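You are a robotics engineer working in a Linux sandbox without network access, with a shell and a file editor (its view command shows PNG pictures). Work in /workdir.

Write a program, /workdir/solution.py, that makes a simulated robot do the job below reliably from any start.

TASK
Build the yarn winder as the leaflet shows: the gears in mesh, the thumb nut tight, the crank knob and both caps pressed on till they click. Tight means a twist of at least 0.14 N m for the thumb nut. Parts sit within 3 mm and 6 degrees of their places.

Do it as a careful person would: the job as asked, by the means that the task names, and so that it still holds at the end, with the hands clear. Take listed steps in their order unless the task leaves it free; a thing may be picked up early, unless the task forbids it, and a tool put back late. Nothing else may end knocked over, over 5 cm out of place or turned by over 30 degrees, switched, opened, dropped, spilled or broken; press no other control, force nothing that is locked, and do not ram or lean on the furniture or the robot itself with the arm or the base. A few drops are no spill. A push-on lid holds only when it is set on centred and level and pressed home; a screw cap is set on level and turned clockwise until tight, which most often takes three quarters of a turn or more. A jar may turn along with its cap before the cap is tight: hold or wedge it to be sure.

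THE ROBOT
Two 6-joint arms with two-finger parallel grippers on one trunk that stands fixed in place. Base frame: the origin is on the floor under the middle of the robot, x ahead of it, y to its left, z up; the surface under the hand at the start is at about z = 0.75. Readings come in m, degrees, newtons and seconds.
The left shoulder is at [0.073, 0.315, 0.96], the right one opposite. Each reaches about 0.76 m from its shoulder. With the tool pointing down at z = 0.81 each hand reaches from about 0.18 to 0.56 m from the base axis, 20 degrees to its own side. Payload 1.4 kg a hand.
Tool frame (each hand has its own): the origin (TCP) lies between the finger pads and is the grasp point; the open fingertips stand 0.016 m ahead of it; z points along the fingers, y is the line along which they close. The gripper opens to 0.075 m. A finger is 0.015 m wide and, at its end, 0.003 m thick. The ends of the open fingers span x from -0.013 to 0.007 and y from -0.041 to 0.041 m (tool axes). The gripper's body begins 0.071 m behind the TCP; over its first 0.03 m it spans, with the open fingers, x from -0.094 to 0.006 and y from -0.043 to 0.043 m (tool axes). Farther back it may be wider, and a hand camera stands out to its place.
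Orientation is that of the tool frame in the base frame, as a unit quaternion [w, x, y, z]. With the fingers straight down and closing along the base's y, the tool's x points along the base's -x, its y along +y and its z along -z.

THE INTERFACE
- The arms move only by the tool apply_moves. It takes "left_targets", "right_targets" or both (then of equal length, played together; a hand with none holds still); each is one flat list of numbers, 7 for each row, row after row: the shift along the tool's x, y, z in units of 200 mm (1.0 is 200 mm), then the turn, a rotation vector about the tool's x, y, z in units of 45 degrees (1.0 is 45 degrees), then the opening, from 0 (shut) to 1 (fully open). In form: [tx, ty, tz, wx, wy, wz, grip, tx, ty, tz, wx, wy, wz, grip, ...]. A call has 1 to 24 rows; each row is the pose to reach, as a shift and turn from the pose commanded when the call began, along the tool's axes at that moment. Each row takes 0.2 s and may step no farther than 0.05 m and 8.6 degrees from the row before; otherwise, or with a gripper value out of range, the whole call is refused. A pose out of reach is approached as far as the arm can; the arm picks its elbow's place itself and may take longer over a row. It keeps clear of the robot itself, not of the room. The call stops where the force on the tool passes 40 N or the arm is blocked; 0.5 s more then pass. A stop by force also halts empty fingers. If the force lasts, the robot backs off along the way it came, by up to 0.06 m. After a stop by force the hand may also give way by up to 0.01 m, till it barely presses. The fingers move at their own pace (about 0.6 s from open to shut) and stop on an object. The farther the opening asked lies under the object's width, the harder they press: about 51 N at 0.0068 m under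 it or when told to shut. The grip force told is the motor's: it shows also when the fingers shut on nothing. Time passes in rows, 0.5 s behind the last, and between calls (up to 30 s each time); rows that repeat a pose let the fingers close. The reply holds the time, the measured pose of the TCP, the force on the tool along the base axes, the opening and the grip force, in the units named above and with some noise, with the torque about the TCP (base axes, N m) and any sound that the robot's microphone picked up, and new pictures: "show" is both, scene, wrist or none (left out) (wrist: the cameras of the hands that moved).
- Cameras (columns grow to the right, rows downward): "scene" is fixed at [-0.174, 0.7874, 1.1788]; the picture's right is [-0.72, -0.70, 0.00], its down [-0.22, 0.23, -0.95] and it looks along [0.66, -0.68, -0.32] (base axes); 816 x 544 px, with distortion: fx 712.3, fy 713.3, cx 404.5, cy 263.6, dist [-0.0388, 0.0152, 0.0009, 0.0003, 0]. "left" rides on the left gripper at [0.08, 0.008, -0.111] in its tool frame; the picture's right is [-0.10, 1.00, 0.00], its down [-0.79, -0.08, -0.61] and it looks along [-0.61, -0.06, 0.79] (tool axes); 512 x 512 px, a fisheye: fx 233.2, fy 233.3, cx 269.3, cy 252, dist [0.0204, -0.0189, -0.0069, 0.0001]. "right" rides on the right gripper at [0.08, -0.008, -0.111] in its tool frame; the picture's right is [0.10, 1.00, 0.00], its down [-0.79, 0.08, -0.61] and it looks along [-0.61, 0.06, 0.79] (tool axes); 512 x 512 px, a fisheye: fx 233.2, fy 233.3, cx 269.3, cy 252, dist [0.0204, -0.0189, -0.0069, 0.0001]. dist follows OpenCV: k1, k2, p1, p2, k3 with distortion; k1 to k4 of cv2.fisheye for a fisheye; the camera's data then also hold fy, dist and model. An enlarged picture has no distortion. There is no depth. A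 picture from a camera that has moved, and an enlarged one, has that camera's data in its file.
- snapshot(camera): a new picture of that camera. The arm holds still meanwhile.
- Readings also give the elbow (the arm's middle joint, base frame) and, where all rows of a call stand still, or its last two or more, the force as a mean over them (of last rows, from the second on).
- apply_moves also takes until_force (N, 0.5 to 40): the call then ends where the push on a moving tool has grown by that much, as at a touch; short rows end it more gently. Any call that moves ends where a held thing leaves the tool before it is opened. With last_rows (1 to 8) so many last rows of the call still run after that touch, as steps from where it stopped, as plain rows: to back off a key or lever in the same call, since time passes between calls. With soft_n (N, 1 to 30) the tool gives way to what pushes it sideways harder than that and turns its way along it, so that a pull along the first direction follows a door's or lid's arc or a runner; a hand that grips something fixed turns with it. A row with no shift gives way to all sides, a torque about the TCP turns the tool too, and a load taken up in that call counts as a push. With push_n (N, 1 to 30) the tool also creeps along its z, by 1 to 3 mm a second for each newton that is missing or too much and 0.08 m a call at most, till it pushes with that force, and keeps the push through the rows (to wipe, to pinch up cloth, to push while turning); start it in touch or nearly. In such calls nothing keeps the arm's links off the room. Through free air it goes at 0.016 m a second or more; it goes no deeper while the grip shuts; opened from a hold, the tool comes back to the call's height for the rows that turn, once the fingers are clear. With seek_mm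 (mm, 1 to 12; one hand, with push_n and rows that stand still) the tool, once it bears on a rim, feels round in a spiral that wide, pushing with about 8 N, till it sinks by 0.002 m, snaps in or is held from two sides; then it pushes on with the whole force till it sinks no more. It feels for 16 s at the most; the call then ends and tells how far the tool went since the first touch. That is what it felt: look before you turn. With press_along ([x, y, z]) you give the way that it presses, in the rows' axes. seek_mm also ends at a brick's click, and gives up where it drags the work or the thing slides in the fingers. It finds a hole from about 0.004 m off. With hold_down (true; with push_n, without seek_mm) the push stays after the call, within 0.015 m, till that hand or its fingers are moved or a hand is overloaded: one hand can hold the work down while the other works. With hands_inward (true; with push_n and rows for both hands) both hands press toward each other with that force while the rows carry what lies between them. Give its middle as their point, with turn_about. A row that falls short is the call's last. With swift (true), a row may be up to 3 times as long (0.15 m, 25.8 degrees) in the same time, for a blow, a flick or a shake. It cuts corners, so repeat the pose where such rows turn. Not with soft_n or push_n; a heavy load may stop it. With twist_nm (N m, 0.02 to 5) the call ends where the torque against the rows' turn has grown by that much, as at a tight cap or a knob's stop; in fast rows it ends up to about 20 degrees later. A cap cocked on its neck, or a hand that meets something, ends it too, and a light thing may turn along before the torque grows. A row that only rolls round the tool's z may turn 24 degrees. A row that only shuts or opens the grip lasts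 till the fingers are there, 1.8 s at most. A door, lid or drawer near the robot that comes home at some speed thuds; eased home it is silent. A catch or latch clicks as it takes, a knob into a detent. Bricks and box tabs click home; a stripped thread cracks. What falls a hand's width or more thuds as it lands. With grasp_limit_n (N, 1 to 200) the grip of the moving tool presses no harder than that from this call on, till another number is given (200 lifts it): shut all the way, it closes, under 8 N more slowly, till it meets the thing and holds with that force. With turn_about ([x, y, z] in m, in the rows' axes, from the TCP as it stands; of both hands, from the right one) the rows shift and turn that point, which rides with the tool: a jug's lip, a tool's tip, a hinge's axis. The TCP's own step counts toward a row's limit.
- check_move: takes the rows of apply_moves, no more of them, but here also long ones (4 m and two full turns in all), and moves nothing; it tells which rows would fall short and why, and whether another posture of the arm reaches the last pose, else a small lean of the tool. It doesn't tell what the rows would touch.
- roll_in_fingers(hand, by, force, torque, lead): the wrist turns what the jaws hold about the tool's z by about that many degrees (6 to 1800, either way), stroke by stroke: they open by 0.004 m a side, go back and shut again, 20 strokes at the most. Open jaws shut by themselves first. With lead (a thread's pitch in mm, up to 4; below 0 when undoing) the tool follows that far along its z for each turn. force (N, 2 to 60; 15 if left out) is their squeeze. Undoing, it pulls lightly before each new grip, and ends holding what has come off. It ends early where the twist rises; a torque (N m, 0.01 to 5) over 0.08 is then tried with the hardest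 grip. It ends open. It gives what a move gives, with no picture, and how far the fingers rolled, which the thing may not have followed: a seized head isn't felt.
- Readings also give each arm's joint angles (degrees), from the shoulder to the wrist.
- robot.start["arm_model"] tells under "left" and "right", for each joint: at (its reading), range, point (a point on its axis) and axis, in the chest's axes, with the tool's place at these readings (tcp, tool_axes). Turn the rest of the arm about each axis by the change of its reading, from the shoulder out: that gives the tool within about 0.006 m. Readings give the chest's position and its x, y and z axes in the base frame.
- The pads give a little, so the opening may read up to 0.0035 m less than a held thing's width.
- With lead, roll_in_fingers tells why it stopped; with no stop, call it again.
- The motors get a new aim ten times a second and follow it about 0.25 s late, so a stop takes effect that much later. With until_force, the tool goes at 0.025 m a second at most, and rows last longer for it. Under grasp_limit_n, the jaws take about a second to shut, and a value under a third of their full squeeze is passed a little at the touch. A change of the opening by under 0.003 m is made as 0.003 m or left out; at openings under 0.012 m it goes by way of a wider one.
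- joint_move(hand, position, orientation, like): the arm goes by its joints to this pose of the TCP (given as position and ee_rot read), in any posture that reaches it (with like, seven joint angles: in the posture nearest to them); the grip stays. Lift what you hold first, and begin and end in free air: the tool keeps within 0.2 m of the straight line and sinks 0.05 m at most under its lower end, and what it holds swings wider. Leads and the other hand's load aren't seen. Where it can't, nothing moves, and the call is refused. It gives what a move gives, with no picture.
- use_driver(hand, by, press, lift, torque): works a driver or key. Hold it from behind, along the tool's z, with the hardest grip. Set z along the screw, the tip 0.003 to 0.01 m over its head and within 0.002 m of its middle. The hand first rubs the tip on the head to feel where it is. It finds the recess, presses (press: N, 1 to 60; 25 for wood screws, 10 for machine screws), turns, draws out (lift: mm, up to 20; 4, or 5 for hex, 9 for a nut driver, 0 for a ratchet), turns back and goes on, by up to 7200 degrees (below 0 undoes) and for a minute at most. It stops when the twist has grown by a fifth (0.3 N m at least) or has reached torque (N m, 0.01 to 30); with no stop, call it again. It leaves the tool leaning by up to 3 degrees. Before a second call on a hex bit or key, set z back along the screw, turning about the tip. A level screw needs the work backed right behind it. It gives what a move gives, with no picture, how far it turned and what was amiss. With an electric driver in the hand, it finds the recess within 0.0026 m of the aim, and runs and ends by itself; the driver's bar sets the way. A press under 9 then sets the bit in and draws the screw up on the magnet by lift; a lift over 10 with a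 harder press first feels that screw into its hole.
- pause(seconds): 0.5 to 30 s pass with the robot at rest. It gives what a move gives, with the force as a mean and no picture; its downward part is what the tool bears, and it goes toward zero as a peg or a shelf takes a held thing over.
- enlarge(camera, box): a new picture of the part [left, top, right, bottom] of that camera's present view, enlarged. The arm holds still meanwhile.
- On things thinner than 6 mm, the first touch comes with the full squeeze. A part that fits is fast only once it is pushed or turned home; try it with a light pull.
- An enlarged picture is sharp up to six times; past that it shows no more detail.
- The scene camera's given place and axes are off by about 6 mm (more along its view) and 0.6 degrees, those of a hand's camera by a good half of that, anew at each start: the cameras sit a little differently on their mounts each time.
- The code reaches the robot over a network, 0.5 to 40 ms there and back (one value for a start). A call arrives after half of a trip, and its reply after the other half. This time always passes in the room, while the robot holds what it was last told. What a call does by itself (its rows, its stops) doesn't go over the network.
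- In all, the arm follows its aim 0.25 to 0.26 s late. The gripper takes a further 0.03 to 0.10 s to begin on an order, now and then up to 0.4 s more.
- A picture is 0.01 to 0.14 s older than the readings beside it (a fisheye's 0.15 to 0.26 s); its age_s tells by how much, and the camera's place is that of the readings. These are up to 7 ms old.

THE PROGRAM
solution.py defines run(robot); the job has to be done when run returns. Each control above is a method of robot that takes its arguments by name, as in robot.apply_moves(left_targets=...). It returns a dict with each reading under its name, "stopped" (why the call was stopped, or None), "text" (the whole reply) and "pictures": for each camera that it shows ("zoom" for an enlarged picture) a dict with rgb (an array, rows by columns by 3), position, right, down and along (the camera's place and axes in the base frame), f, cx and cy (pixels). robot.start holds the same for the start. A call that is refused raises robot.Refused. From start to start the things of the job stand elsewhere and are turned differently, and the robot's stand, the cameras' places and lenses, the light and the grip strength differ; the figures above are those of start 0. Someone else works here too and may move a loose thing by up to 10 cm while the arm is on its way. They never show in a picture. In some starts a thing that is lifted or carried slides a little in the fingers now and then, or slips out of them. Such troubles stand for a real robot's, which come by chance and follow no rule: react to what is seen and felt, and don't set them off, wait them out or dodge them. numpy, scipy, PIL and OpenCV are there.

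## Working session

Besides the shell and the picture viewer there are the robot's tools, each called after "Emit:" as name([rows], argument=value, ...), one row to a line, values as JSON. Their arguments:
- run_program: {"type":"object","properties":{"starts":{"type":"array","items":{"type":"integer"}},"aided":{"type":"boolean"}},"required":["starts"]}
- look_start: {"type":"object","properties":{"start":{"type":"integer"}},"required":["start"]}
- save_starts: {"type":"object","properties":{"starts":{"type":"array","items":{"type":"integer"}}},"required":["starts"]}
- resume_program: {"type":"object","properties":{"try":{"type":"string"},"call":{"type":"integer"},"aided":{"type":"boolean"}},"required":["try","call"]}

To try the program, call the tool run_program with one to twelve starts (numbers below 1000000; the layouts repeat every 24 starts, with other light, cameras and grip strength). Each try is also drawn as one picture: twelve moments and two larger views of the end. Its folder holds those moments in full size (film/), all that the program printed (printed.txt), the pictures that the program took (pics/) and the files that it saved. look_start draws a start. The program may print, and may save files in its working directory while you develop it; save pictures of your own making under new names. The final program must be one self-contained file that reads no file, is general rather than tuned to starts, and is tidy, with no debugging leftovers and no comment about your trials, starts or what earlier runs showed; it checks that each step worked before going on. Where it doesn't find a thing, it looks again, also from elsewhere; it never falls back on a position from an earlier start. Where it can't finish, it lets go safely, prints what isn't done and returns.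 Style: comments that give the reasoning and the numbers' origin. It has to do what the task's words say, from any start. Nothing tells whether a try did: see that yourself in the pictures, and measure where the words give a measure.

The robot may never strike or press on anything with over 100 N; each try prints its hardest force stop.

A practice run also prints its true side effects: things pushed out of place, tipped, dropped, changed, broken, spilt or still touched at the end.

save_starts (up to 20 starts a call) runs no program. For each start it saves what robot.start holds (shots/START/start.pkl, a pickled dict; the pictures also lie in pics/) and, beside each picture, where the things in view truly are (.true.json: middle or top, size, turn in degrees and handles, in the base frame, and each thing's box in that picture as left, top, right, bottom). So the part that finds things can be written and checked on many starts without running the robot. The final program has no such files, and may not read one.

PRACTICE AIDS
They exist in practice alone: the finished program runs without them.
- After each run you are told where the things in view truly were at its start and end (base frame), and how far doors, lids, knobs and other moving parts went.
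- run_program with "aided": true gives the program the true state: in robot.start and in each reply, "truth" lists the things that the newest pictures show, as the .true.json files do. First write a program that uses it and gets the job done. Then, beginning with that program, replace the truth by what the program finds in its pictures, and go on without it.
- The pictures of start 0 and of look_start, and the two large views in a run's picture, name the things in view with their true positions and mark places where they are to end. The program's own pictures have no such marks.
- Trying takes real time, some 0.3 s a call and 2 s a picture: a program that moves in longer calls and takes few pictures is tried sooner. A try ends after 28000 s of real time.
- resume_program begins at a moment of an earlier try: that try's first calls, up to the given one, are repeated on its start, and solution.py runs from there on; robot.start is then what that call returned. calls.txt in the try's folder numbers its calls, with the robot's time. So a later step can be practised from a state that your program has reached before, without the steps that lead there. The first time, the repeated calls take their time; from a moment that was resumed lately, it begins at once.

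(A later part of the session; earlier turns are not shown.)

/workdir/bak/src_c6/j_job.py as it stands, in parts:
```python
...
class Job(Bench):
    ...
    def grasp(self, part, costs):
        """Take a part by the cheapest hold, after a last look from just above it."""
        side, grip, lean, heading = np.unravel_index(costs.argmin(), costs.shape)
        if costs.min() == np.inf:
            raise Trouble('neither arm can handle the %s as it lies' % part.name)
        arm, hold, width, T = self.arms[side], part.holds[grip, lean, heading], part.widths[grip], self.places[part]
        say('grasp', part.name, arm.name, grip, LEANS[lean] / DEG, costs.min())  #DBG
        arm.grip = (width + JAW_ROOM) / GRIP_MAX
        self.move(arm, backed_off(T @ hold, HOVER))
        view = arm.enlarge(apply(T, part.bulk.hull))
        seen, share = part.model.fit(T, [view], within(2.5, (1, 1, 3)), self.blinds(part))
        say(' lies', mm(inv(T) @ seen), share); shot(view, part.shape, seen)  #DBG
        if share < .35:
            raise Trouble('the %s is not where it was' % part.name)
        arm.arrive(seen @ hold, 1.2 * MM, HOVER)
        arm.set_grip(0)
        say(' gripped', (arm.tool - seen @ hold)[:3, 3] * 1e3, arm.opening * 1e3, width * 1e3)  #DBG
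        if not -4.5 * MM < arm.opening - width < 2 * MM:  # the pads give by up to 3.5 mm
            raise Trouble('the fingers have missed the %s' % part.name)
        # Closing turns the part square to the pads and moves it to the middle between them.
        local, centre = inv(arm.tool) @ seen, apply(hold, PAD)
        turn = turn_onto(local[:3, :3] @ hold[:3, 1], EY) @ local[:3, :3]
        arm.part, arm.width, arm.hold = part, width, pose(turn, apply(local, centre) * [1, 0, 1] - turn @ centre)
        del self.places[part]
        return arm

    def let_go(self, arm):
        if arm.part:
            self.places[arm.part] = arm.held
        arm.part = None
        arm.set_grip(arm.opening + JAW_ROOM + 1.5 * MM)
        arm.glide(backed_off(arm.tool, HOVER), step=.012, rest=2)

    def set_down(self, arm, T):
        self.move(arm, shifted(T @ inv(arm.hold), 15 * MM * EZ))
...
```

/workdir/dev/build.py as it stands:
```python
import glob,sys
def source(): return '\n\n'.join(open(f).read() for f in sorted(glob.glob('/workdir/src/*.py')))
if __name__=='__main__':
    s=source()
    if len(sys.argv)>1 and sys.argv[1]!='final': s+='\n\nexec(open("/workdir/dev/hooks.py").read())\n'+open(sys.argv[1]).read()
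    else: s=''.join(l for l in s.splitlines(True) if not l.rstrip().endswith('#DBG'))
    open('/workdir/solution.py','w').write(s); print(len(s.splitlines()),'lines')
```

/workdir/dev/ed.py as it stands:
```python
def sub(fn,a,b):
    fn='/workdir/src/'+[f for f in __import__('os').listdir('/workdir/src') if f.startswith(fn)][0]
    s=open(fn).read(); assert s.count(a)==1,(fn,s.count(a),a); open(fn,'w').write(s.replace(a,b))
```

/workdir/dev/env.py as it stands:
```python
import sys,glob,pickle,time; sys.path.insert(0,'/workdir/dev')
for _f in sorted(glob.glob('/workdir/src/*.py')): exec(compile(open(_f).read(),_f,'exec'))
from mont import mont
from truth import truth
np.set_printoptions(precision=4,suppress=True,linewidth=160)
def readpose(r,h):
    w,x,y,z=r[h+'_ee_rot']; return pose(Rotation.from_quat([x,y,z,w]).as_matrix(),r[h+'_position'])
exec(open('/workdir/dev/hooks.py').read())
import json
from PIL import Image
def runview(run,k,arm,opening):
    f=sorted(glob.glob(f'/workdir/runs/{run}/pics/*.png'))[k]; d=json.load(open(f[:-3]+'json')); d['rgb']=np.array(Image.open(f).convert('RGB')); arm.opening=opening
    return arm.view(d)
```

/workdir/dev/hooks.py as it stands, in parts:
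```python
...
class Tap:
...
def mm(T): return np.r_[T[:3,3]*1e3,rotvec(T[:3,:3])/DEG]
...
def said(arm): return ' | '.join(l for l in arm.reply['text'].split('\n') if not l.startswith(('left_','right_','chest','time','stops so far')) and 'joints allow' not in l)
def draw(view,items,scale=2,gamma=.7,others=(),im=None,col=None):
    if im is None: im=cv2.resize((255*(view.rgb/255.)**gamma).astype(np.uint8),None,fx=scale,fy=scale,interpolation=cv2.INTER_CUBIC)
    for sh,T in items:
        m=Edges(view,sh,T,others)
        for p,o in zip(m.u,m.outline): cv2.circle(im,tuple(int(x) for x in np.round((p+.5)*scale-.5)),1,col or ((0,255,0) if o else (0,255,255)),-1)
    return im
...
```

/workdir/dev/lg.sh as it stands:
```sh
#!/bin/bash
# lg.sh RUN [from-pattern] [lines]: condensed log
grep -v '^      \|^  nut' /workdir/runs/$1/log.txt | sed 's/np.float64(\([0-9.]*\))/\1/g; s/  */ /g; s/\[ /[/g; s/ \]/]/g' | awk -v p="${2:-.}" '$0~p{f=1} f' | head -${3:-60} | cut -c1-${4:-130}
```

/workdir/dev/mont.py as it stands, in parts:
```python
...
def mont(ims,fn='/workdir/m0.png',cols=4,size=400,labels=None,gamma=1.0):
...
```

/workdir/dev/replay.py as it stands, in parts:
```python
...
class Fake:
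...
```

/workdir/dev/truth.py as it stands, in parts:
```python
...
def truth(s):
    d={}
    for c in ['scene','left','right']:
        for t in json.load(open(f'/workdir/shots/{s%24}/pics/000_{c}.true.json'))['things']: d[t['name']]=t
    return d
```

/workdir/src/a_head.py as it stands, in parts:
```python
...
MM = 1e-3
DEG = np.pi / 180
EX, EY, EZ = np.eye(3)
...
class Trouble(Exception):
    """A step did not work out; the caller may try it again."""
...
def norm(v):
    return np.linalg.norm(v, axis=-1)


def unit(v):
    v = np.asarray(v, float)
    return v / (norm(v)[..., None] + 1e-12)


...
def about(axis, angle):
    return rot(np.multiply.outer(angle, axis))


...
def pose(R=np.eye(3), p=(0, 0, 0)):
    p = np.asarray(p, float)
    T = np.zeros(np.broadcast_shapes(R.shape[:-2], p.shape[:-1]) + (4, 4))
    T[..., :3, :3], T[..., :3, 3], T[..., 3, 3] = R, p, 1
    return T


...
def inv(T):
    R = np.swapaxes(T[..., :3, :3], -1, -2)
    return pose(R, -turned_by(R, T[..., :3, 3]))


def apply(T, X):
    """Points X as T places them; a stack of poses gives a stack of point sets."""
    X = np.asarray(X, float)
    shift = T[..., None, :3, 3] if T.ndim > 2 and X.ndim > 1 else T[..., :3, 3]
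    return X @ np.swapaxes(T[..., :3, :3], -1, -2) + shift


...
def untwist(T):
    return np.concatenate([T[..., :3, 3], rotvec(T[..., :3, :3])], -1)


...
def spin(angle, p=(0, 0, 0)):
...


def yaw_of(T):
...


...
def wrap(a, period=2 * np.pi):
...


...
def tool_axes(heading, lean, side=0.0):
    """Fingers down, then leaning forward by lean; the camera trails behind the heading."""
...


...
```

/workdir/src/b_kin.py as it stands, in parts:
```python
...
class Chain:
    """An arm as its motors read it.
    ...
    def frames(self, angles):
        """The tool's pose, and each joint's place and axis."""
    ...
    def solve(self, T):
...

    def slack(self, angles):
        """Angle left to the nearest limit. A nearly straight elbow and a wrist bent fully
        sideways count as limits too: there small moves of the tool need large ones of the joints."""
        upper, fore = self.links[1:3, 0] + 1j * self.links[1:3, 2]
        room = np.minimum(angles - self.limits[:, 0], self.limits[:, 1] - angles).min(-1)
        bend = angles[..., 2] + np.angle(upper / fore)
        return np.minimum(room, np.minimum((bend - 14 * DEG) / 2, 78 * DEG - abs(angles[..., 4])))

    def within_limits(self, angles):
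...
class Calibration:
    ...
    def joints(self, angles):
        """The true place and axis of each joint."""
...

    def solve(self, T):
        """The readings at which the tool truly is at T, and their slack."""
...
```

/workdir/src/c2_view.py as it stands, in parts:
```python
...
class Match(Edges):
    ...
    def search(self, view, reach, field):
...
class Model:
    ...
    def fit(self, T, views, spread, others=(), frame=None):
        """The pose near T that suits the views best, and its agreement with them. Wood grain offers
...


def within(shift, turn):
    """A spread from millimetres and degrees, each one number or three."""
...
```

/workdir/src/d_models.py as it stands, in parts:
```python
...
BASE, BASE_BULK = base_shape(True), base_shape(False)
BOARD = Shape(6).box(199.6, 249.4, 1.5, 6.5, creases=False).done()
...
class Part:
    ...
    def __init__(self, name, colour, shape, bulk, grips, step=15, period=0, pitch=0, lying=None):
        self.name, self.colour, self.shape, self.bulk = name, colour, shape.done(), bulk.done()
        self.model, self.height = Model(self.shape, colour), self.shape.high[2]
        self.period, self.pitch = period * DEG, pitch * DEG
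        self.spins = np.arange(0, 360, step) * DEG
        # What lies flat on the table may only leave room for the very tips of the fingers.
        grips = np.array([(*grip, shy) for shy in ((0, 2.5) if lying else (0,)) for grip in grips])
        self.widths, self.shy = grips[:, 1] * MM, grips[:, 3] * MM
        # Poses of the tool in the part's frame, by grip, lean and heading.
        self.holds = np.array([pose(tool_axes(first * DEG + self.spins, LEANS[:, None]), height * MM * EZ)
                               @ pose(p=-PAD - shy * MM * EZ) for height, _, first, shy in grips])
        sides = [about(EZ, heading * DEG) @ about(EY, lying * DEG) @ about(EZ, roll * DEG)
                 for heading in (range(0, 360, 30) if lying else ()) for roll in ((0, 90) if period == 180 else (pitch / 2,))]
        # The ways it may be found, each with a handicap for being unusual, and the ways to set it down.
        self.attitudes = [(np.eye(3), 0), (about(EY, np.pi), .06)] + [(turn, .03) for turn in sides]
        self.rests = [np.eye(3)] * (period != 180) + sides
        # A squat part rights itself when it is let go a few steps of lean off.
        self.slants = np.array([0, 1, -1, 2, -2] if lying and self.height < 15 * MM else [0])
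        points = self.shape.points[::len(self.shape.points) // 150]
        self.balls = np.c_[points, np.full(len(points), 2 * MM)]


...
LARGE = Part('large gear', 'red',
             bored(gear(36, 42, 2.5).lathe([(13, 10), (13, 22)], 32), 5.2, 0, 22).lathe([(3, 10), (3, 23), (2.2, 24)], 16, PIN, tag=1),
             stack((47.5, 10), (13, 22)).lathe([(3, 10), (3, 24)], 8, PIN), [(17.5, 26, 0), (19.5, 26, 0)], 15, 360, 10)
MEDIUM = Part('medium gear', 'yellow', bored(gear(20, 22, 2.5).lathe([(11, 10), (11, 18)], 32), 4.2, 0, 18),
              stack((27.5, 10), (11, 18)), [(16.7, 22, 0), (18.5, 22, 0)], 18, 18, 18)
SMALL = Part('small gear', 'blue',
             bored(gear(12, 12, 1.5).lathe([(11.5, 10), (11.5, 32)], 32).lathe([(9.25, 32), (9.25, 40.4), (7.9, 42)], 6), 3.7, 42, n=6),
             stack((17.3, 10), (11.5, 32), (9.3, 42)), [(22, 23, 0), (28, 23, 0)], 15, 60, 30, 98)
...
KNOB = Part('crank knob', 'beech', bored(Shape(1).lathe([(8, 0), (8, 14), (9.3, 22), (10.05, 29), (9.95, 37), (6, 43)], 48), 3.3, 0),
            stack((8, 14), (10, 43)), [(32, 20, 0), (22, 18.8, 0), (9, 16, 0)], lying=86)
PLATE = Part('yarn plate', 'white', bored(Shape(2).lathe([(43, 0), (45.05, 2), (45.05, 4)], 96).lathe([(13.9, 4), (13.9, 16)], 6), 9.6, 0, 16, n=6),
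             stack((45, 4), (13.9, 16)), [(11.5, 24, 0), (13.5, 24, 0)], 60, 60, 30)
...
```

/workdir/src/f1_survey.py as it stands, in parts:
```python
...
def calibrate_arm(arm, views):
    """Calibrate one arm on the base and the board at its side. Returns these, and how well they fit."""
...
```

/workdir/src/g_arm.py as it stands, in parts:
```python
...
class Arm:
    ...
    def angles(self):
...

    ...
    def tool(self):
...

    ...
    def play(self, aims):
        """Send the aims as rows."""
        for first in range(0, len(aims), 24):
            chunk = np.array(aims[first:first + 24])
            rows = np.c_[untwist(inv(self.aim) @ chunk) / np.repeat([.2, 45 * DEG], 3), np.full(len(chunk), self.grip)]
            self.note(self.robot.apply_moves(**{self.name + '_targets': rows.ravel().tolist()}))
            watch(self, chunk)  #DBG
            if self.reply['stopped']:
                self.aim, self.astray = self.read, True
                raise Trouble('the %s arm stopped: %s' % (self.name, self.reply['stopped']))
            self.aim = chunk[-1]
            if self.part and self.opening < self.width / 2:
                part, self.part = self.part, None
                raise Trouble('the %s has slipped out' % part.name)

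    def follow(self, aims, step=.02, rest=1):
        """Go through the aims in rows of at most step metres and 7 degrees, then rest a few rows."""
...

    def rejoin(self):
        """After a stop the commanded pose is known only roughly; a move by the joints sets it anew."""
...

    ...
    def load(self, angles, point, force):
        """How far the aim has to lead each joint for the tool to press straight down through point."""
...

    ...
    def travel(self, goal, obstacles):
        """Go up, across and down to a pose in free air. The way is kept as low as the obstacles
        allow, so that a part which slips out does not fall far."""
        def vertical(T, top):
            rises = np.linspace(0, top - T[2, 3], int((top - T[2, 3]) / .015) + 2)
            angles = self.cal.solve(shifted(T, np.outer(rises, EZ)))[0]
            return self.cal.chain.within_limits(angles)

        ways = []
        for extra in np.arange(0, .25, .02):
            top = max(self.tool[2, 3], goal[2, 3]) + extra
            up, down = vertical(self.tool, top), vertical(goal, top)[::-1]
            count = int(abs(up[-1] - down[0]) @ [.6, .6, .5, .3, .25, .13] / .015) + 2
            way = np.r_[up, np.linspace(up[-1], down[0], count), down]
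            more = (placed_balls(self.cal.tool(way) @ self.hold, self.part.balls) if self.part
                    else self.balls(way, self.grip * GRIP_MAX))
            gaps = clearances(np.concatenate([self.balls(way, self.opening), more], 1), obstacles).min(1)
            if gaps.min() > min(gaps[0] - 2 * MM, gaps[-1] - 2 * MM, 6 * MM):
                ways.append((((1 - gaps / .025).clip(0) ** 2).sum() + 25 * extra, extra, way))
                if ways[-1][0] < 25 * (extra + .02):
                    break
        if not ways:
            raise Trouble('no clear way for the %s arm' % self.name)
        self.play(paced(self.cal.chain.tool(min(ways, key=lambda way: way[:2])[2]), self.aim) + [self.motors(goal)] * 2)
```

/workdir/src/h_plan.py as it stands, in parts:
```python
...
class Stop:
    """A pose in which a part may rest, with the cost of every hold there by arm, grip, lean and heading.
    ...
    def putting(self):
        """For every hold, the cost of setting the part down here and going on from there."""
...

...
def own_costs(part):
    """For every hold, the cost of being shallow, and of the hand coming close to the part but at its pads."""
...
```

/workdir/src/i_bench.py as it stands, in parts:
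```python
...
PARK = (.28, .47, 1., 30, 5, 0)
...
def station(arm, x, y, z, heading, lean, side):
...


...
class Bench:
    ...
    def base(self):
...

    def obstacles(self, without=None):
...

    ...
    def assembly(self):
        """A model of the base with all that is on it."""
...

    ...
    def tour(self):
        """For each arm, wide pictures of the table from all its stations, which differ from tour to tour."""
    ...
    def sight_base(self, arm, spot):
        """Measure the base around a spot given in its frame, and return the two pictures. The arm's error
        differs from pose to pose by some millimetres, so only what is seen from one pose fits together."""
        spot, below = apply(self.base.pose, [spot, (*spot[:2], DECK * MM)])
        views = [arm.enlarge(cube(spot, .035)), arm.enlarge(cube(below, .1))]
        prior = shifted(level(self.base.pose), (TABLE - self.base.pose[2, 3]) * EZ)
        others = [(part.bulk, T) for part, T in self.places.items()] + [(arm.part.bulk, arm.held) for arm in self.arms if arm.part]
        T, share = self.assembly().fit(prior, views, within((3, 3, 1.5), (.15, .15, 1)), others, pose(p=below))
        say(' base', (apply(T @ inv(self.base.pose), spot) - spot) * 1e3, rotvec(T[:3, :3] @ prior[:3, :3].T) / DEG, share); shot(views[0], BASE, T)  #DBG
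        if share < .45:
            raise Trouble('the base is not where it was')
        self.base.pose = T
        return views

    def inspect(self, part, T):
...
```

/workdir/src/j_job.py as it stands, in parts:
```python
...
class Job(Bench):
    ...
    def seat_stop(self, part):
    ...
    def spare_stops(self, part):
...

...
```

View /workdir/start0/pics/000_scene.png

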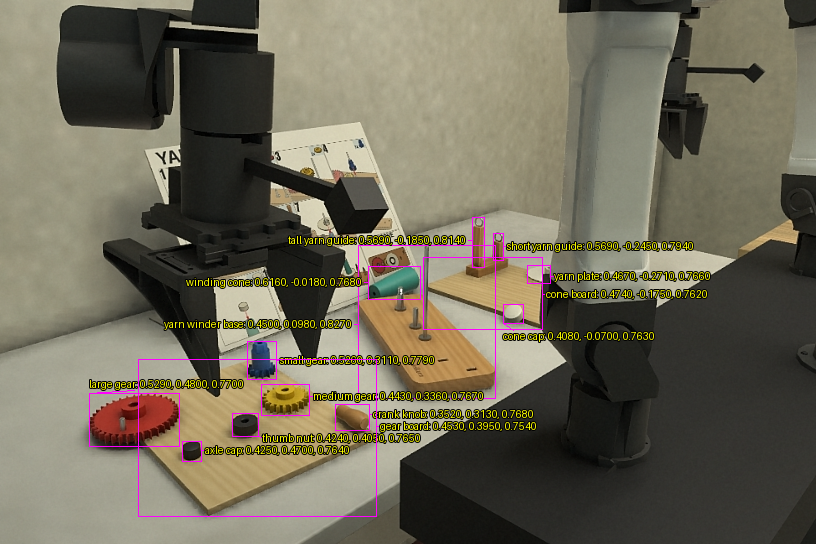

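```bash
cd /workdir && cat > dev/p2.py <<'E'
def run(robot):
    robot=Tap(robot); job=Job(robot); arm=job.arms[0]; ch=arm.cal.chain
    def wig(tag):
        q=ch.solve(arm.aim); R=[]; a=arm.aim
        for s in (1,-1):
            arm.play([ch.tool(q+s*DEG*np.array([1,1,-1,1,1,1]))]*2+[a]*3); R.append(arm.angles)
        print(tag,(np.mean(R,0)-q)/DEG,mm(ch.tool(np.mean(R,0))@inv(a))[3:],(ch.tool(np.mean(R,0))-a)[:3,3]*1e3)
    P=station(arm,*PARK); arm.follow([P],.035,rest=3); wig('park')
    arm.follow([station(arm,.45,.2,.95,-20,20,0)],.035,rest=3); wig('far')
    arm.follow([P],.035,rest=3); wig('park')
    arm.rejoin(); print(said(arm)); wig('rejoined')
    # probe the body with check_move
    def gap(q):
        T,Pl,_=ch.frames(q); c=apply(T,[.078,0,-.111]); s=Pl[1]+np.linspace(0,1,30)[:,None]*(Pl[2]-Pl[1])
        f=ch.foot+np.linspace(-.06,.04,10)[:,None]*EZ
        return norm(s-c).min()*1e3,norm(f-c).min()*1e3
    for z,hd,lean in((.90,0,0),(.95,0,0),(1.0,0,0),(.90,30,0),(.9,0,25),(.88,0,40),(.95,-40,10)):
        xs=np.arange(.33,.1,-.01); Ts=[pose(tool_axes(hd*DEG,lean*DEG),(x,.3+.0,z)) for x in xs][:24]
        rows=np.c_[untwist(inv(arm.aim)@np.array(Ts))/np.repeat([.2,45*DEG],3),np.ones(len(Ts))]
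        r=robot.check_move(left_targets=rows.ravel().tolist()); t=r['text']
        import re; m=re.search(r'row (\d+)',t); k=int(m.group(1))-1 if m else -1
        print(z,hd,lean,xs[k].round(2),np.round(gap(ch.solve(Ts[k]))),t[:110].replace('\n',' '))
    print({k:v for k,v in r.items() if k!='text'}.keys())
    # fall short, then resync
    arm.follow([station(arm,.28,.3,.92,0,0,0)],.035); arm.follow([station(arm,.14,.3,.92,0,0,0)],.02); print(said(arm)); arm.aim=arm.read
    arm.follow([station(arm,.28,.3,.95,0,0,0)],.035); arm.follow([P],.035,rest=3); wig('after short')
    arm.rejoin(); print(said(arm)); wig('rejoined')
E
python3 dev/build.py dev/p2.py
```

```text
1962 lines
```

Emit:
run_program(starts=[2])

```text
start 2: the program ran to its end; ended at 35 s after 28 calls; force stops 0; side effects: none; picture: runs/037_start2/film.png
truly, at the start (base frame, m): yarn winder base middle [0.363, 0.124, 0.827], turned -158.0 degrees; large gear middle [0.471, 0.421, 0.77], turned -150.0 degrees; medium gear middle [0.291, 0.382, 0.767], turned -88.0 degrees; small gear middle [0.49, 0.28, 0.779], turned -90.0 degrees; yarn plate middle [0.377, -0.259, 0.766], turned -49.0 degrees; winding cone middle [0.477, -0.167, 0.8], turned -168.0 degrees; tall yarn guide middle [0.477, -0.217, 0.814], turned -97.0 degrees; short yarn guide middle [0.47, -0.276, 0.794], turned -97.0 degrees; thumb nut middle [0.312, 0.46, 0.757], turned 104.0 degrees; axle cap middle [0.349, 0.389, 0.764], turned -80.0 degrees; crank knob middle [0.39, 0.281, 0.768], turned -152.0 degrees; cone cap middle [0.273, -0.145, 0.764], turned 84.0 degrees; gear board middle [0.405, 0.345, 0.754], turned -90.0 degrees; cone board middle [0.384, -0.195, 0.762], turned -97.0 degrees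; yarn winder leaflet middle [0.662, -0.018, 0.883], turned -88.0 degrees
truly, at the end (base frame, m): yarn winder base middle [0.363, 0.124, 0.827], turned -158.0 degrees; large gear middle [0.471, 0.421, 0.77], turned -150.0 degrees; medium gear middle [0.291, 0.382, 0.767], turned -88.0 degrees; small gear middle [0.49, 0.28, 0.779], turned -90.0 degrees; yarn plate middle [0.377, -0.259, 0.766], turned -49.0 degrees; winding cone middle [0.477, -0.167, 0.8], turned -168.0 degrees; tall yarn guide middle [0.477, -0.217, 0.814], turned -97.0 degrees; short yarn guide middle [0.47, -0.276, 0.794], turned -97.0 degrees; thumb nut middle [0.312, 0.46, 0.757], turned 104.0 degrees; axle cap middle [0.349, 0.389, 0.764], turned -80.0 degrees; crank knob middle [0.39, 0.281, 0.768], turned -152.0 degrees; cone cap middle [0.273, -0.145, 0.764], turned 84.0 degrees; gear board middle [0.405, 0.345, 0.754], turned -90.0 degrees; cone board middle [0.384, -0.195, 0.762], turned -97.0 degrees; yarn winder leaflet middle [0.662, -0.018, 0.883], turned -88.0 degrees
park [-0.08 -0.11  0.2  -0.04 -0.08  0.1 ] [-0.08 -0.   -0.19] [-0.2  -0.85 -0.3 ]
far [ 0.02  0.07 -0.11  0.27  0.01 -0.04] [0.05 0.22 0.06] [-0.59  0.25 -0.1 ]
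park [-0.1   0.05  0.2  -0.22  0.11 -0.03] [ 0.06  0.09 -0.06] [ 0.25 -0.05 -1.1 ]

rejoined [-0.04 -0.    0.02 -0.02  0.03 -0.1 ] [0.02 0.02 0.06] [ 0.1  -0.15 -0.1 ]
0.9 0 0 0.21 [63. 89.] left hand would fall short: row 13, 14, 15, 16, 17, 18, 19, 20, 21, 22, 23 (row 13: the arm would meet the rob
0.95 0 0 0.15 [ 46. 103.] left hand would fall short: row 19, 20, 21, 22, 23 (row 19: the arm would meet the robot's body; short by 0.01
1.0 0 0 0.14 [ 66. 152.] left hand would fall short: row 20, 21, 22, 23 (row 20: joint 4 at its end (1 is at the shoulder); short by 0.
0.9 30 0 0.17 [58. 78.] left hand would fall short: row 17, 18, 19, 20, 21, 22, 23 (row 17: the arm would meet the robot's body; short
0.9 0 25 0.26 [63. 83.] left hand would fall short: row 8, 9, 10, 11, 12, 13, 14, 15, 16, 17, 18, 19, 20, 21, 22, 23 (row 8: the arm w
0.88 0 40 0.27 [74. 79.] left hand would fall short: row 7, 8, 9, 10, 11, 12, 13, 14, 15, 16, 17, 18, 19, 20, 21, 22, 23 (row 7: the ar
0.95 -40 10 0.15 [ 81. 108.] left hand would fall short: row 19, 20, 21, 22, 23 (row 19: the arm would meet the robot's body; short by 0.00
dict_keys(['stopped', 'left hand would fall short', 'pictures'])
  ! 21 left left hand out of reach, approached as far as the arm can: row 6 (row 6: the arm would meet the robot's body; short by 0.018 m and 0.0 degrees)
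left hand out of reach, approached as far as the arm can: row 6 (row 6: the arm would meet the robot's body; short by 0.018 m and 0.0 degrees)
after short [ 0.12 -0.34  0.55 -0.02  0.34  0.03] [0.16 0.36 0.12] [-2.79 -0.1  -0.65]

rejoined [ 0.06  0.    0.17 -0.07 -0.06  0.12] [-0.1   0.05 -0.07] [-0.4  -0.05 -0.7 ]
```

```bash
cd /workdir
cat > dev/t.py <<'E'
exec(open('/workdir/dev/ed.py').read())
sub('b',"""    def slack(self, angles):
        \"\"\"Angle left to the nearest limit. A nearly straight elbow and a wrist bent fully
        sideways count as limits too: there small moves of the tool need large ones of the joints.\"\"\"
""","""    def room(self, angles):
        \"\"\"How much closer the camera may come to the arm's own foot and upper arm. The robot
        refuses to bring its middle within about 85 mm of their axes.\"\"\"
        T, places, _ = self.frames(angles)
        camera = apply(T, [.078, 0, -.111])
        shoulder, upper = camera - places[..., 1, :], unit(places[..., 2, :] - places[..., 1, :])
        along = np.sum(shoulder * upper, -1, keepdims=True).clip(0)
        foot = camera - self.foot
        foot[..., 2] = (foot[..., 2] - .04).clip(0)
        return np.minimum(norm(shoulder - along * upper), norm(foot)) - .095

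    def slack(self, angles):
        \"\"\"Angle left to the nearest limit. A nearly straight elbow and a wrist bent fully
        sideways count as limits too: there small moves of the tool need large ones of the joints.\"\"\"
""")
sub('b',"""        room = np.minimum(angles - self.limits[:, 0], self.limits[:, 1] - angles).min(-1)
        bend = angles[..., 2] + np.angle(upper / fore)
        return np.minimum(room, np.minimum((bend - 14 * DEG) / 2, 78 * DEG - abs(angles[..., 4])))
""","""        ends = np.minimum(angles - self.limits[:, 0], self.limits[:, 1] - angles).min(-1)
        bend = angles[..., 2] + np.angle(upper / fore)
        return np.min([ends, (bend - 14 * DEG) / 2, 78 * DEG - abs(angles[..., 4]), self.room(angles) / .12], 0)
""")
sub('g',"""            if self.reply['stopped']:
                self.aim, self.astray = self.read, True
                raise Trouble('the %s arm stopped: %s' % (self.name, self.reply['stopped']))
""","""            # Where a call ends early, the commanded pose stays about where the tool is.
            stopped = self.reply['stopped'] or 'out of reach' in self.reply['text'] and 'out of reach'
            if stopped:
                self.aim, self.astray = self.read, True
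                raise Trouble('the %s arm stopped (%s)' % (self.name, stopped))
""")
sub('g',"""            way = np.r_[up, np.linspace(up[-1], down[0], count), down]
""","""            across = np.linspace(up[-1], down[0], count)
            for _ in range(6):  # swing out where the camera would pass too close to the shoulder
                room = self.cal.chain.room(across)
                if room.min() < min(room[0], room[-1], 15 * MM) - 1 * MM:
                    across += np.outer(np.sin(np.linspace(0, np.pi, count)), [0, 1, -1, 0, 0, 0]) * 6 * DEG
            way = np.r_[up, across, down]
""")
E
python3 dev/t.py; for s in 0 3 8; do echo == $s; grep -n "checkpoint\|While" runs/035_start$s/log.txt | cut -c1-120; done;  dev/lg.sh 035_start0 'checkpoint.*knob' 40
```

```text
== 0
30:[checkpoint 185 large gear 382 s]
45:[checkpoint 211 medium gear 427 s]
65:[checkpoint 243 small gear 486 s]
152:[checkpoint 556 thumb nut 1060 s]
169:[checkpoint 586 axle cap 1118 s]
188:[checkpoint 620 crank knob 1177 s]
189:While fitting the yarn plate: neither arm can handle the yarn plate as it lies.
194:While fitting the yarn plate: the base is not where it was.
199:While fitting the yarn plate: the base is not where it was.
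== 3
28:[checkpoint 195 large gear 412 s]
44:[checkpoint 226 medium gear 476 s]
65:[checkpoint 261 small gear 545 s]
172:[checkpoint 553 thumb nut 1046 s]
193:[checkpoint 587 axle cap 1116 s]
213:[checkpoint 622 crank knob 1181 s]
220:While fitting the yarn plate: the base is not where it was.
239:While fitting the yarn plate: the base is not where it was.
258:While fitting the yarn plate: the base is not where it was.
== 8
28:[checkpoint 179 large gear 374 s]
44:[checkpoint 209 medium gear 435 s]
65:[checkpoint 242 small gear 495 s]
148:[checkpoint 636 thumb nut 1207 s]
167:[checkpoint 668 axle cap 1266 s]
181:While fitting the crank knob: the left arm stopped: stopped in row 6 (left hand): the arm was blocked; the commanded
186:While fitting the crank knob: the base is not where it was.
191:While fitting the crank knob: the base is not where it was.
[checkpoint 620 crank knob 1177 s]
While fitting the yarn plate: neither arm can handle the yarn plate as it lies.
 fixture [(array([-1.34, -2.12, -0.24]), 0.61), (array([-1.29, -2.09, -0.2]), 0.61)]
 fixture [(array([-0.18, 0.55, 0.03]), 0.78), (array([-0.18, 0.49, 0.01]), 0.78)]
 fixture [(array([-0.01, -0.2 , 0.01]), 0.67), (array([0. , -0.19, 0.02]), 0.67)]
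 base [-0.78 0.99 -0.07] [0. 0.01 0.67] 0.4
While fitting the yarn plate: the base is not where it was.
 fixture [(array([-0.53, 0.07, -0.03]), 0.59), (array([-0.57, 0.02, -0.12]), 0.59)]
 fixture [(array([0.08, -0.52, 0.1]), 0.7), (array([0.19, -0.52, 0.08]), 0.71)]
 fixture [(array([0.58, 0.14, 0.14]), 0.6), (array([0.62, 0.19, 0.09]), 0.6)]
 base [-1.24 1.3 -0.22] [0.03 -0.03 0.96] 0.36
While fitting the yarn plate: the base is not where it was.
```

```bash
cd /workdir && grep -h "^ base" runs/035_start{0,3,8}/log.txt | awk '{printf "%s ", $NF}'; echo; dev/lg.sh 035_start3 'checkpoint.*knob' 30; ls runs/035_start3/ov | tail -3; ls runs/035_start0/ov | tail -3; cat dev/mont.py dev/replay.py
```

```text
0.81 0.81 0.82 0.74 0.61 0.8 0.68 0.73 0.73 0.63 0.7 0.74 0.74 0.72 0.71 0.71 0.69 0.71 0.65 0.67 0.72 0.72 0.68 0.75 0.75 0.73 0.77 0.46 0.53 0.4 0.36 0.91 0.82 0.76 0.83 0.76 0.74 0.73 0.65 0.71 0.73 0.79 0.79 0.79 0.8 0.8 0.82 0.73 0.75 0.73 0.74 0.77 0.78 0.53 0.5 0.4 0.53 0.49 0.43 0.54 0.48 0.39 0.58 0.81 0.59 0.8 0.72 0.75 0.78 0.69 0.77 0.72 0.78 0.8 0.78 0.79 0.79 0.79 0.78 0.78 0.76 0.7 0.69 0.69 0.66 0.54 0.61 0.7 0.68 0.7 0.73 0.43 0.42 
[checkpoint 622 crank knob 1181 s]
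grasp yarn plate right 1 -30.0 1.66
 lies [-0.91 -0.38 0.82 -0.02 0.09 -0.41] 0.77
 gripped [0.23 0.13 -0.57] 23.4 24.0
 held [0.91 -0.11 -0.02 0.25 0.67 -0.21] 0.91
 held [0.03 0.01 -0.05 0.07 -0.04 -0.12] 0.92
 base [-1.53 -0.77 1.35] [0.01 0.01 0.24] 0.4
While fitting the yarn plate: the base is not where it was.
 set down [0.15 -0.14 0.54 -0.07 0.01 0.09]
 fixture [(array([2.2 , -1.7 , 0.32]), 0.68), (array([2.37, -1.79, 0.4]), 0.68)]
 fixture [(array([0.09, 0.01, 0.01]), 0.76), (array([0.09, 0.02, -0.]), 0.76)]
 fixture [(array([0.1 , -0.12, 0.1]), 0.74), (array([0.04, -0.07, 0.06]), 0.74)]
 base [-1.75 -0.04 0.44] [0.13 -0.03 0.42] 0.53
 base [0.62 0.56 -0.61] [-0. -0.08 -0.3] 0.49
 inspected yarn plate [-0.02 0.01 0.28 0.03 -0.01 -29.27] [0.0, 0.0, 0.0]
found tall yarn guide 0.78 
found short yarn guide 0.79 
found winding cone 0.93 
found yarn plate 0.83 
found cone cap 0.87 
grasp yarn plate right 1 -30.0 1.03
 lies [-0.91 -0.62 0.41 0.01 0.58 0.87] 0.95
 gripped [-0.37 0.81 -0.69] 23.1 24.0
 held [-0.26 -0.04 -0.45 0.14 0.18 -0.04] 0.96
 held [-0.07 -0.04 0.2 0.06 0.08 -0.] 0.94
 base [-0.09 1.86 1.73] [0.02 0.02 -0.33] 0.43
While fitting the yarn plate: the base is not where it was.
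 set down [0.21 -0.21 0.43 -0.22 -0.06 0.06]
 fixture [(array([0.61, 0.55, -0.2]), 0.67), (array([0.48, 0.55, -0.18]), 0.67)]
 fixture [(array([0.01, -0.03, 0.02]), 0.74), (array([0.06, -0.03, -0.02]), 0.75)]
069.jpg
070.jpg
071.jpg
063.jpg
064.jpg
065.jpg
from PIL import Image, ImageDraw
import numpy as np
def mont(ims,fn='/workdir/m0.png',cols=4,size=400,labels=None,gamma=1.0):
    rows=(len(ims)+cols-1)//cols
    M=Image.new('RGB',(cols*size,rows*size))
    for i,a in enumerate(ims):
        if isinstance(a,str): a=np.array(Image.open(a).convert('RGB'))
        if gamma!=1: a=(255*(a/255.)**gamma).astype(np.uint8)
        im=Image.fromarray(a); s=size/max(im.size); im=im.resize((int(im.size[0]*s),int(im.size[1]*s)),Image.LANCZOS)
        if labels: ImageDraw.Draw(im).text((3,3),str(labels[i]),fill=(255,255,0))
        M.paste(im,((i%cols)*size,(i//cols)*size))
    M.save(fn)
exec(open('/workdir/dev/env.py').read())
class Fake:
    def __init__(s,n): s.start=pickle.load(open(f'/workdir/shots/{n}/start.pkl','rb')); s.start.setdefault('text',''); s.truth=truth(n); s.n=0; s.time=0
def pic(f):
    d=json.load(open(f[:-3]+'json')); d['rgb']=np.array(Image.open(f).convert('RGB')); return d
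def wides(run,n):
    job=Job(Fake(n)); W=[[],[]]
    for k,a in enumerate(job.arms):
        a.opening=0.
        W[k]=[a.view(pic(f)) for f in sorted(glob.glob(f'/workdir/runs/{run}_start{n}/pics/*_{a.name}.png'))[1:]]
        a.white=np.median([unit(table_colour(v)) for v in W[k][:9]],0)
        for v in W[k]: v.white=a.white
    return job,W
def zooms(run,job):
    out=[]
    for f in sorted(glob.glob(f'/workdir/runs/{run}/pics/*zoom.png')):
        d=pic(f); k=int(os.path.basename(f)[:3]); nb=glob.glob(f'/workdir/runs/{run}/pics/{k+1:03}_*.png')
        a=job.arms['right' in nb[0]] if nb and 'zoom' not in nb[0] else job.arms[d['position'][1]<0]
        out.append((k,a.view(d)))
    return out
```

```bash
cd /workdir && ls runs/035_start3/pics/*.png | wc -l; python3 - <<'E'
import sys,glob; sys.path.insert(0,'dev')
from mont import mont
o=sorted(glob.glob('runs/035_start3/ov/*.jpg')); p=sorted(glob.glob('runs/035_start3/pics/*zoom.png')); o0=sorted(glob.glob('runs/035_start0/ov/*.jpg'));p0=sorted(glob.glob('runs/035_start0/pics/*zoom.png'))
mont([o[-1],p[-1],o0[-1],p0[-1]],cols=4,size=400)
E
```

```text
218
```

View /workdir/m0.png

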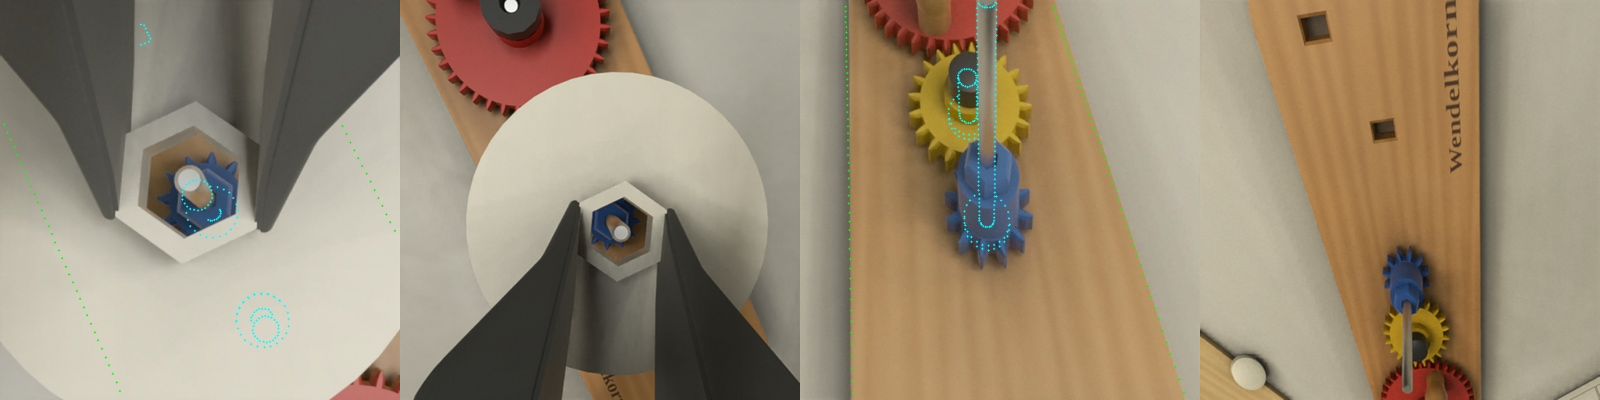

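```bash
cd /workdir && cat dev/tdiag.py; grep -h "inspected crank\| mate" runs/035_start{0,3}/log.txt | cut -c1-120; cat > dev/t.py <<'E'
exec(open('/workdir/dev/replay.py').read())
job=load('runs/035_start0/job620.pkl',Fake(0)); part=PLATE
print(mm(job.base.pose),mm(job.places[part]))
start,seat=Stop(part,job.places[part],job.arms,job.obstacles(part)),job.seat_stop(part)
own=own_costs(part)
print('start',(start.costs+own).min((1,3)).round(1)); print('seat',(seat.putting()+own).min((1,3)).round(1))
sp=job.spare_stops(part)
for s in sp: print(s.pose[:3,3],(s.costs+own).min((1,2,3)))
E
OMP_NUM_THREADS=1 python3 dev/t.py
```

```text
exec(open('/workdir/dev/env.py').read())
NM={id(v):k for k,v in globals().items() if isinstance(v,Shape)}; NM.update({id(p.bulk):p.name for p in PARTS})
def diag(n,p,seat=False):
    job=load(f'/workdir/dev/w{n}.pkl')
    for q in PARTS[:PARTS.index(p)]: job.mounted[q]=job.seat(q); del job.places[q]
    T=job.base.pose@job.seat(p) if seat else job.places[p]; ob=job.obstacles(p); rows=[]; own=own_costs(p)
    print(n,p.name,'at',T[:3,3].round(3),'axis',T[:3,2],'x',T[:3,0])
    for a in job.arms:
        for g in range(len(p.widths)):
            tools=(T@p.holds[g]).reshape(-1,4,4); ang,sl=a.cal.solve(tools); sl2=a.cal.solve(shifted(tools,HOVER*EZ))[1]
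            ok=np.flatnonzero((sl>-6*DEG)&(tools[:,2,2]<.3)&(abs(tools[:,2,1])<.8)&np.isfinite(own[g].ravel()))
            if not len(ok): continue
            B=a.balls(ang[ok],p.widths[g]+JAW_ROOM); G=np.array([clearances(B,[o])[:,-1] if clearances(B,[o]).shape[1]>1 else np.full(len(B),.03) for o in ob]+[clearances(B,[])[:,0]]).T
            for i,k in enumerate(ok):
                rows.append((min(G[i].min()*1e3,min(sl[k],sl2[k])/DEG),f"{a.name[0]} g{g} lean{LEANS[k//len(p.spins)]/DEG:.0f} h{p.spins[k%len(p.spins)]/DEG:.0f} tilt{np.arccos(-tools[k,2,2])/DEG:.0f} side{np.arcsin(tools[k,2,1])/DEG:.0f} slack {sl[k]/DEG:.1f}/{sl2[k]/DEG:.1f} gap {G[i].min()*1e3:.1f} {([NM[id(o[0])] for o in ob]+['table'])[G[i].argmin()]}"))
    for r in sorted(rows,reverse=True)[:4]: print('    ',r[1])
if __name__=='__main__':
  for a in [(0,CONE),(9,KNOB),(22,KNOB),(17,AXLE_CAP),(23,AXLE_CAP),(9,LOW,1),(11,TALL,1),(11,LOW,1)]: diag(*a)
 mate [ 0.13 -0.1  -0.13  0.02 -0.   -0.26] 0.83
 mate [ 0.1   0.03  0.02  0.01 -0.01 -0.02] 0.84
 mate [ 0.05 -0.06 -0.12 -0.02 -0.04  0.11] 0.81
 mate [-0.01  0.01 -0.09  0.   -0.05 -0.05] 0.85
 inspected crank knob [  0.06  -0.86   1.3    0.11   0.63 149.39] [np.float64(0.49), np.float64(0.5), np.float64(0.47)]
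 mate [-0.06 -0.02 -0.06 -0.03  0.01 -0.05] 0.88
 mate [-0.05  0.12 -0.01 -0.   -0.02 -0.19] 0.7
 mate [-0.05  0.   -0.    0.01 -0.02  0.03] 0.85
 mate [-0.04  0.01  0.02  0.01 -0.03  0.01] 0.84
 inspected crank knob [  -0.17   -0.2     1.56    0.19    0.31 -119.96] [np.float64(0.68), np.float64(0.68), np.float64(
[453.59  90.04 749.83  -0.05  -0.04 150.81] [ 470.19 -278.55  764.7    37.4  -176.04    0.74]
start [[inf inf inf inf inf inf inf inf inf inf inf inf inf inf inf inf inf inf inf inf inf inf inf inf inf inf inf inf inf]
 [inf inf inf inf inf inf inf inf inf inf inf inf inf inf inf inf inf inf inf inf inf inf inf inf inf inf inf inf inf]]
seat [[inf inf inf inf inf inf inf inf inf inf 1.5 1.1 1.  2.8 inf inf inf inf 2.5 1.7 1.5 1.9 inf inf inf inf inf inf inf]
 [inf inf inf inf inf inf inf inf inf inf inf inf inf inf inf inf inf inf 2.6 1.7 1.5 1.8 inf inf inf inf inf inf inf]]
[ 0.33 -0.01  0.75] [0.36 0.4 ]
[0.39 0.35 0.76] [0.42  inf]
[ 0.41 -0.23  0.76] [1.22 0.41]
[ 0.41 -0.21  0.76] [0.93 0.4 ]
```

```bash
cd /workdir && cat > dev/t.py <<'E'
exec(open('/workdir/dev/ed.py').read())
sub('d',"""        self.attitudes = [(np.eye(3), 0), (about(EY, np.pi), .06)] + [(turn, .03) for turn in sides]
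""","""        self.attitudes = [(np.eye(3), 0)] + [(about(EY, np.pi), .06)] * bool(lying) + [(turn, .03) for turn in sides]
""")
sub('i',"""        T, share = self.assembly().fit(prior, views, within((3, 3, 1.5), (.15, .15, 1)), others, pose(p=below))
""","""        for _ in range(2):
            T, share = self.assembly().fit(prior, views, within((3, 3, 1.5), (.15, .15, 1)), others, pose(p=below))
            if share > .7 or not self.follow_gears(T, views, others):
                break
""")
sub('i',"""        if share < .45:
            raise Trouble('the base is not where it was')
        self.base.pose = T
        return views
""","""        if share < .35:
            raise Trouble('the base is not where it was')
        self.base.pose = T
        return views

    def follow_gears(self, base, views, others, gears=(LARGE, MEDIUM, SMALL)):
        \"\"\"The gears turn a little when something is put on. Measure that; True if any has turned.\"\"\"
        turned = False
        for gear in (gear for gear in gears if gear in self.mounted):
            old = self.mounted[gear]
            blinds = others + [(part.bulk, base @ T) for part, T in self.mounted.items() if part is not gear]
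            fits = [gear.model.fit(base @ old @ spin(step * gear.pitch / 3), views, within(.7, (.3, .3, gear.pitch / DEG / 6)), blinds)
                    for step in (-1, 0, 1)]
            T, share = max(fits, key=lambda found: found[1])
            say(' gear', gear.name, mm(inv(base @ old) @ T), share)  #DBG
            if share > .45:
                turn = wrap(yaw_of(inv(base @ old) @ T), gear.pitch)
                self.mounted[gear], turned = old @ spin(turn), turned or abs(turn) > gear.pitch / 12
        if KNOB in self.mounted:
            self.mounted[KNOB] = self.seat(KNOB)
        return turned
""")
E
python3 dev/t.py; cat runs/036_start4/log.txt | head; cat > dev/t.py <<'E'
exec(open('/workdir/dev/replay.py').read())
job,(L,R)=load('runs/036_start4/tour.pkl',Fake(4))
base,board,share=calibrate_arm(job.arms[0],L); print(share,mm(base.pose),mm(board.pose),job.arms[0].cal.x[:6]/DEG,job.arms[0].cal.x[12:15]*1e3)
t=truth(4); print([(k,t[k]['centre'],t[k].get('yaw')) for k in ('yarn winder base','gear board')])
mont([draw(v,[(BASE,base.pose),(BOARD,board.pose)],1)[::-1,::-1] for v in L[1:9]],cols=4,size=400)
E
OMP_NUM_THREADS=1 python3 dev/t.py
```

```text
 calibration [0.63, 0.64, 0.47]
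 calibration [0.94, 0.68, 0.66]
calibrated 0.64
ARGE)
    ~~~~~~~~~~~~~~~^^^^^^^
  File "solution.py", line 1539, in look_around
    raise Trouble('the pictures of the table do not agree')
<run_path>.Trouble: the pictures of the table do not agree

[checkpoint 40 crash 66 s]
 calibration [0.63, 0.64, 0.47]
0.6409556313993174 [ 481.15 -159.29  750.      0.      0.     19.11] [544.72 145.   750.     0.     0.    89.34] [-0.08 -1.74  0.53 -2.51 -0.24 -3.98] [ 0.17 -0.76 -3.29]
[('yarn winder base', [0.481, -0.157, 0.827], 20.0), ('gear board', [0.538, 0.148, 0.754], -89.0)]
```

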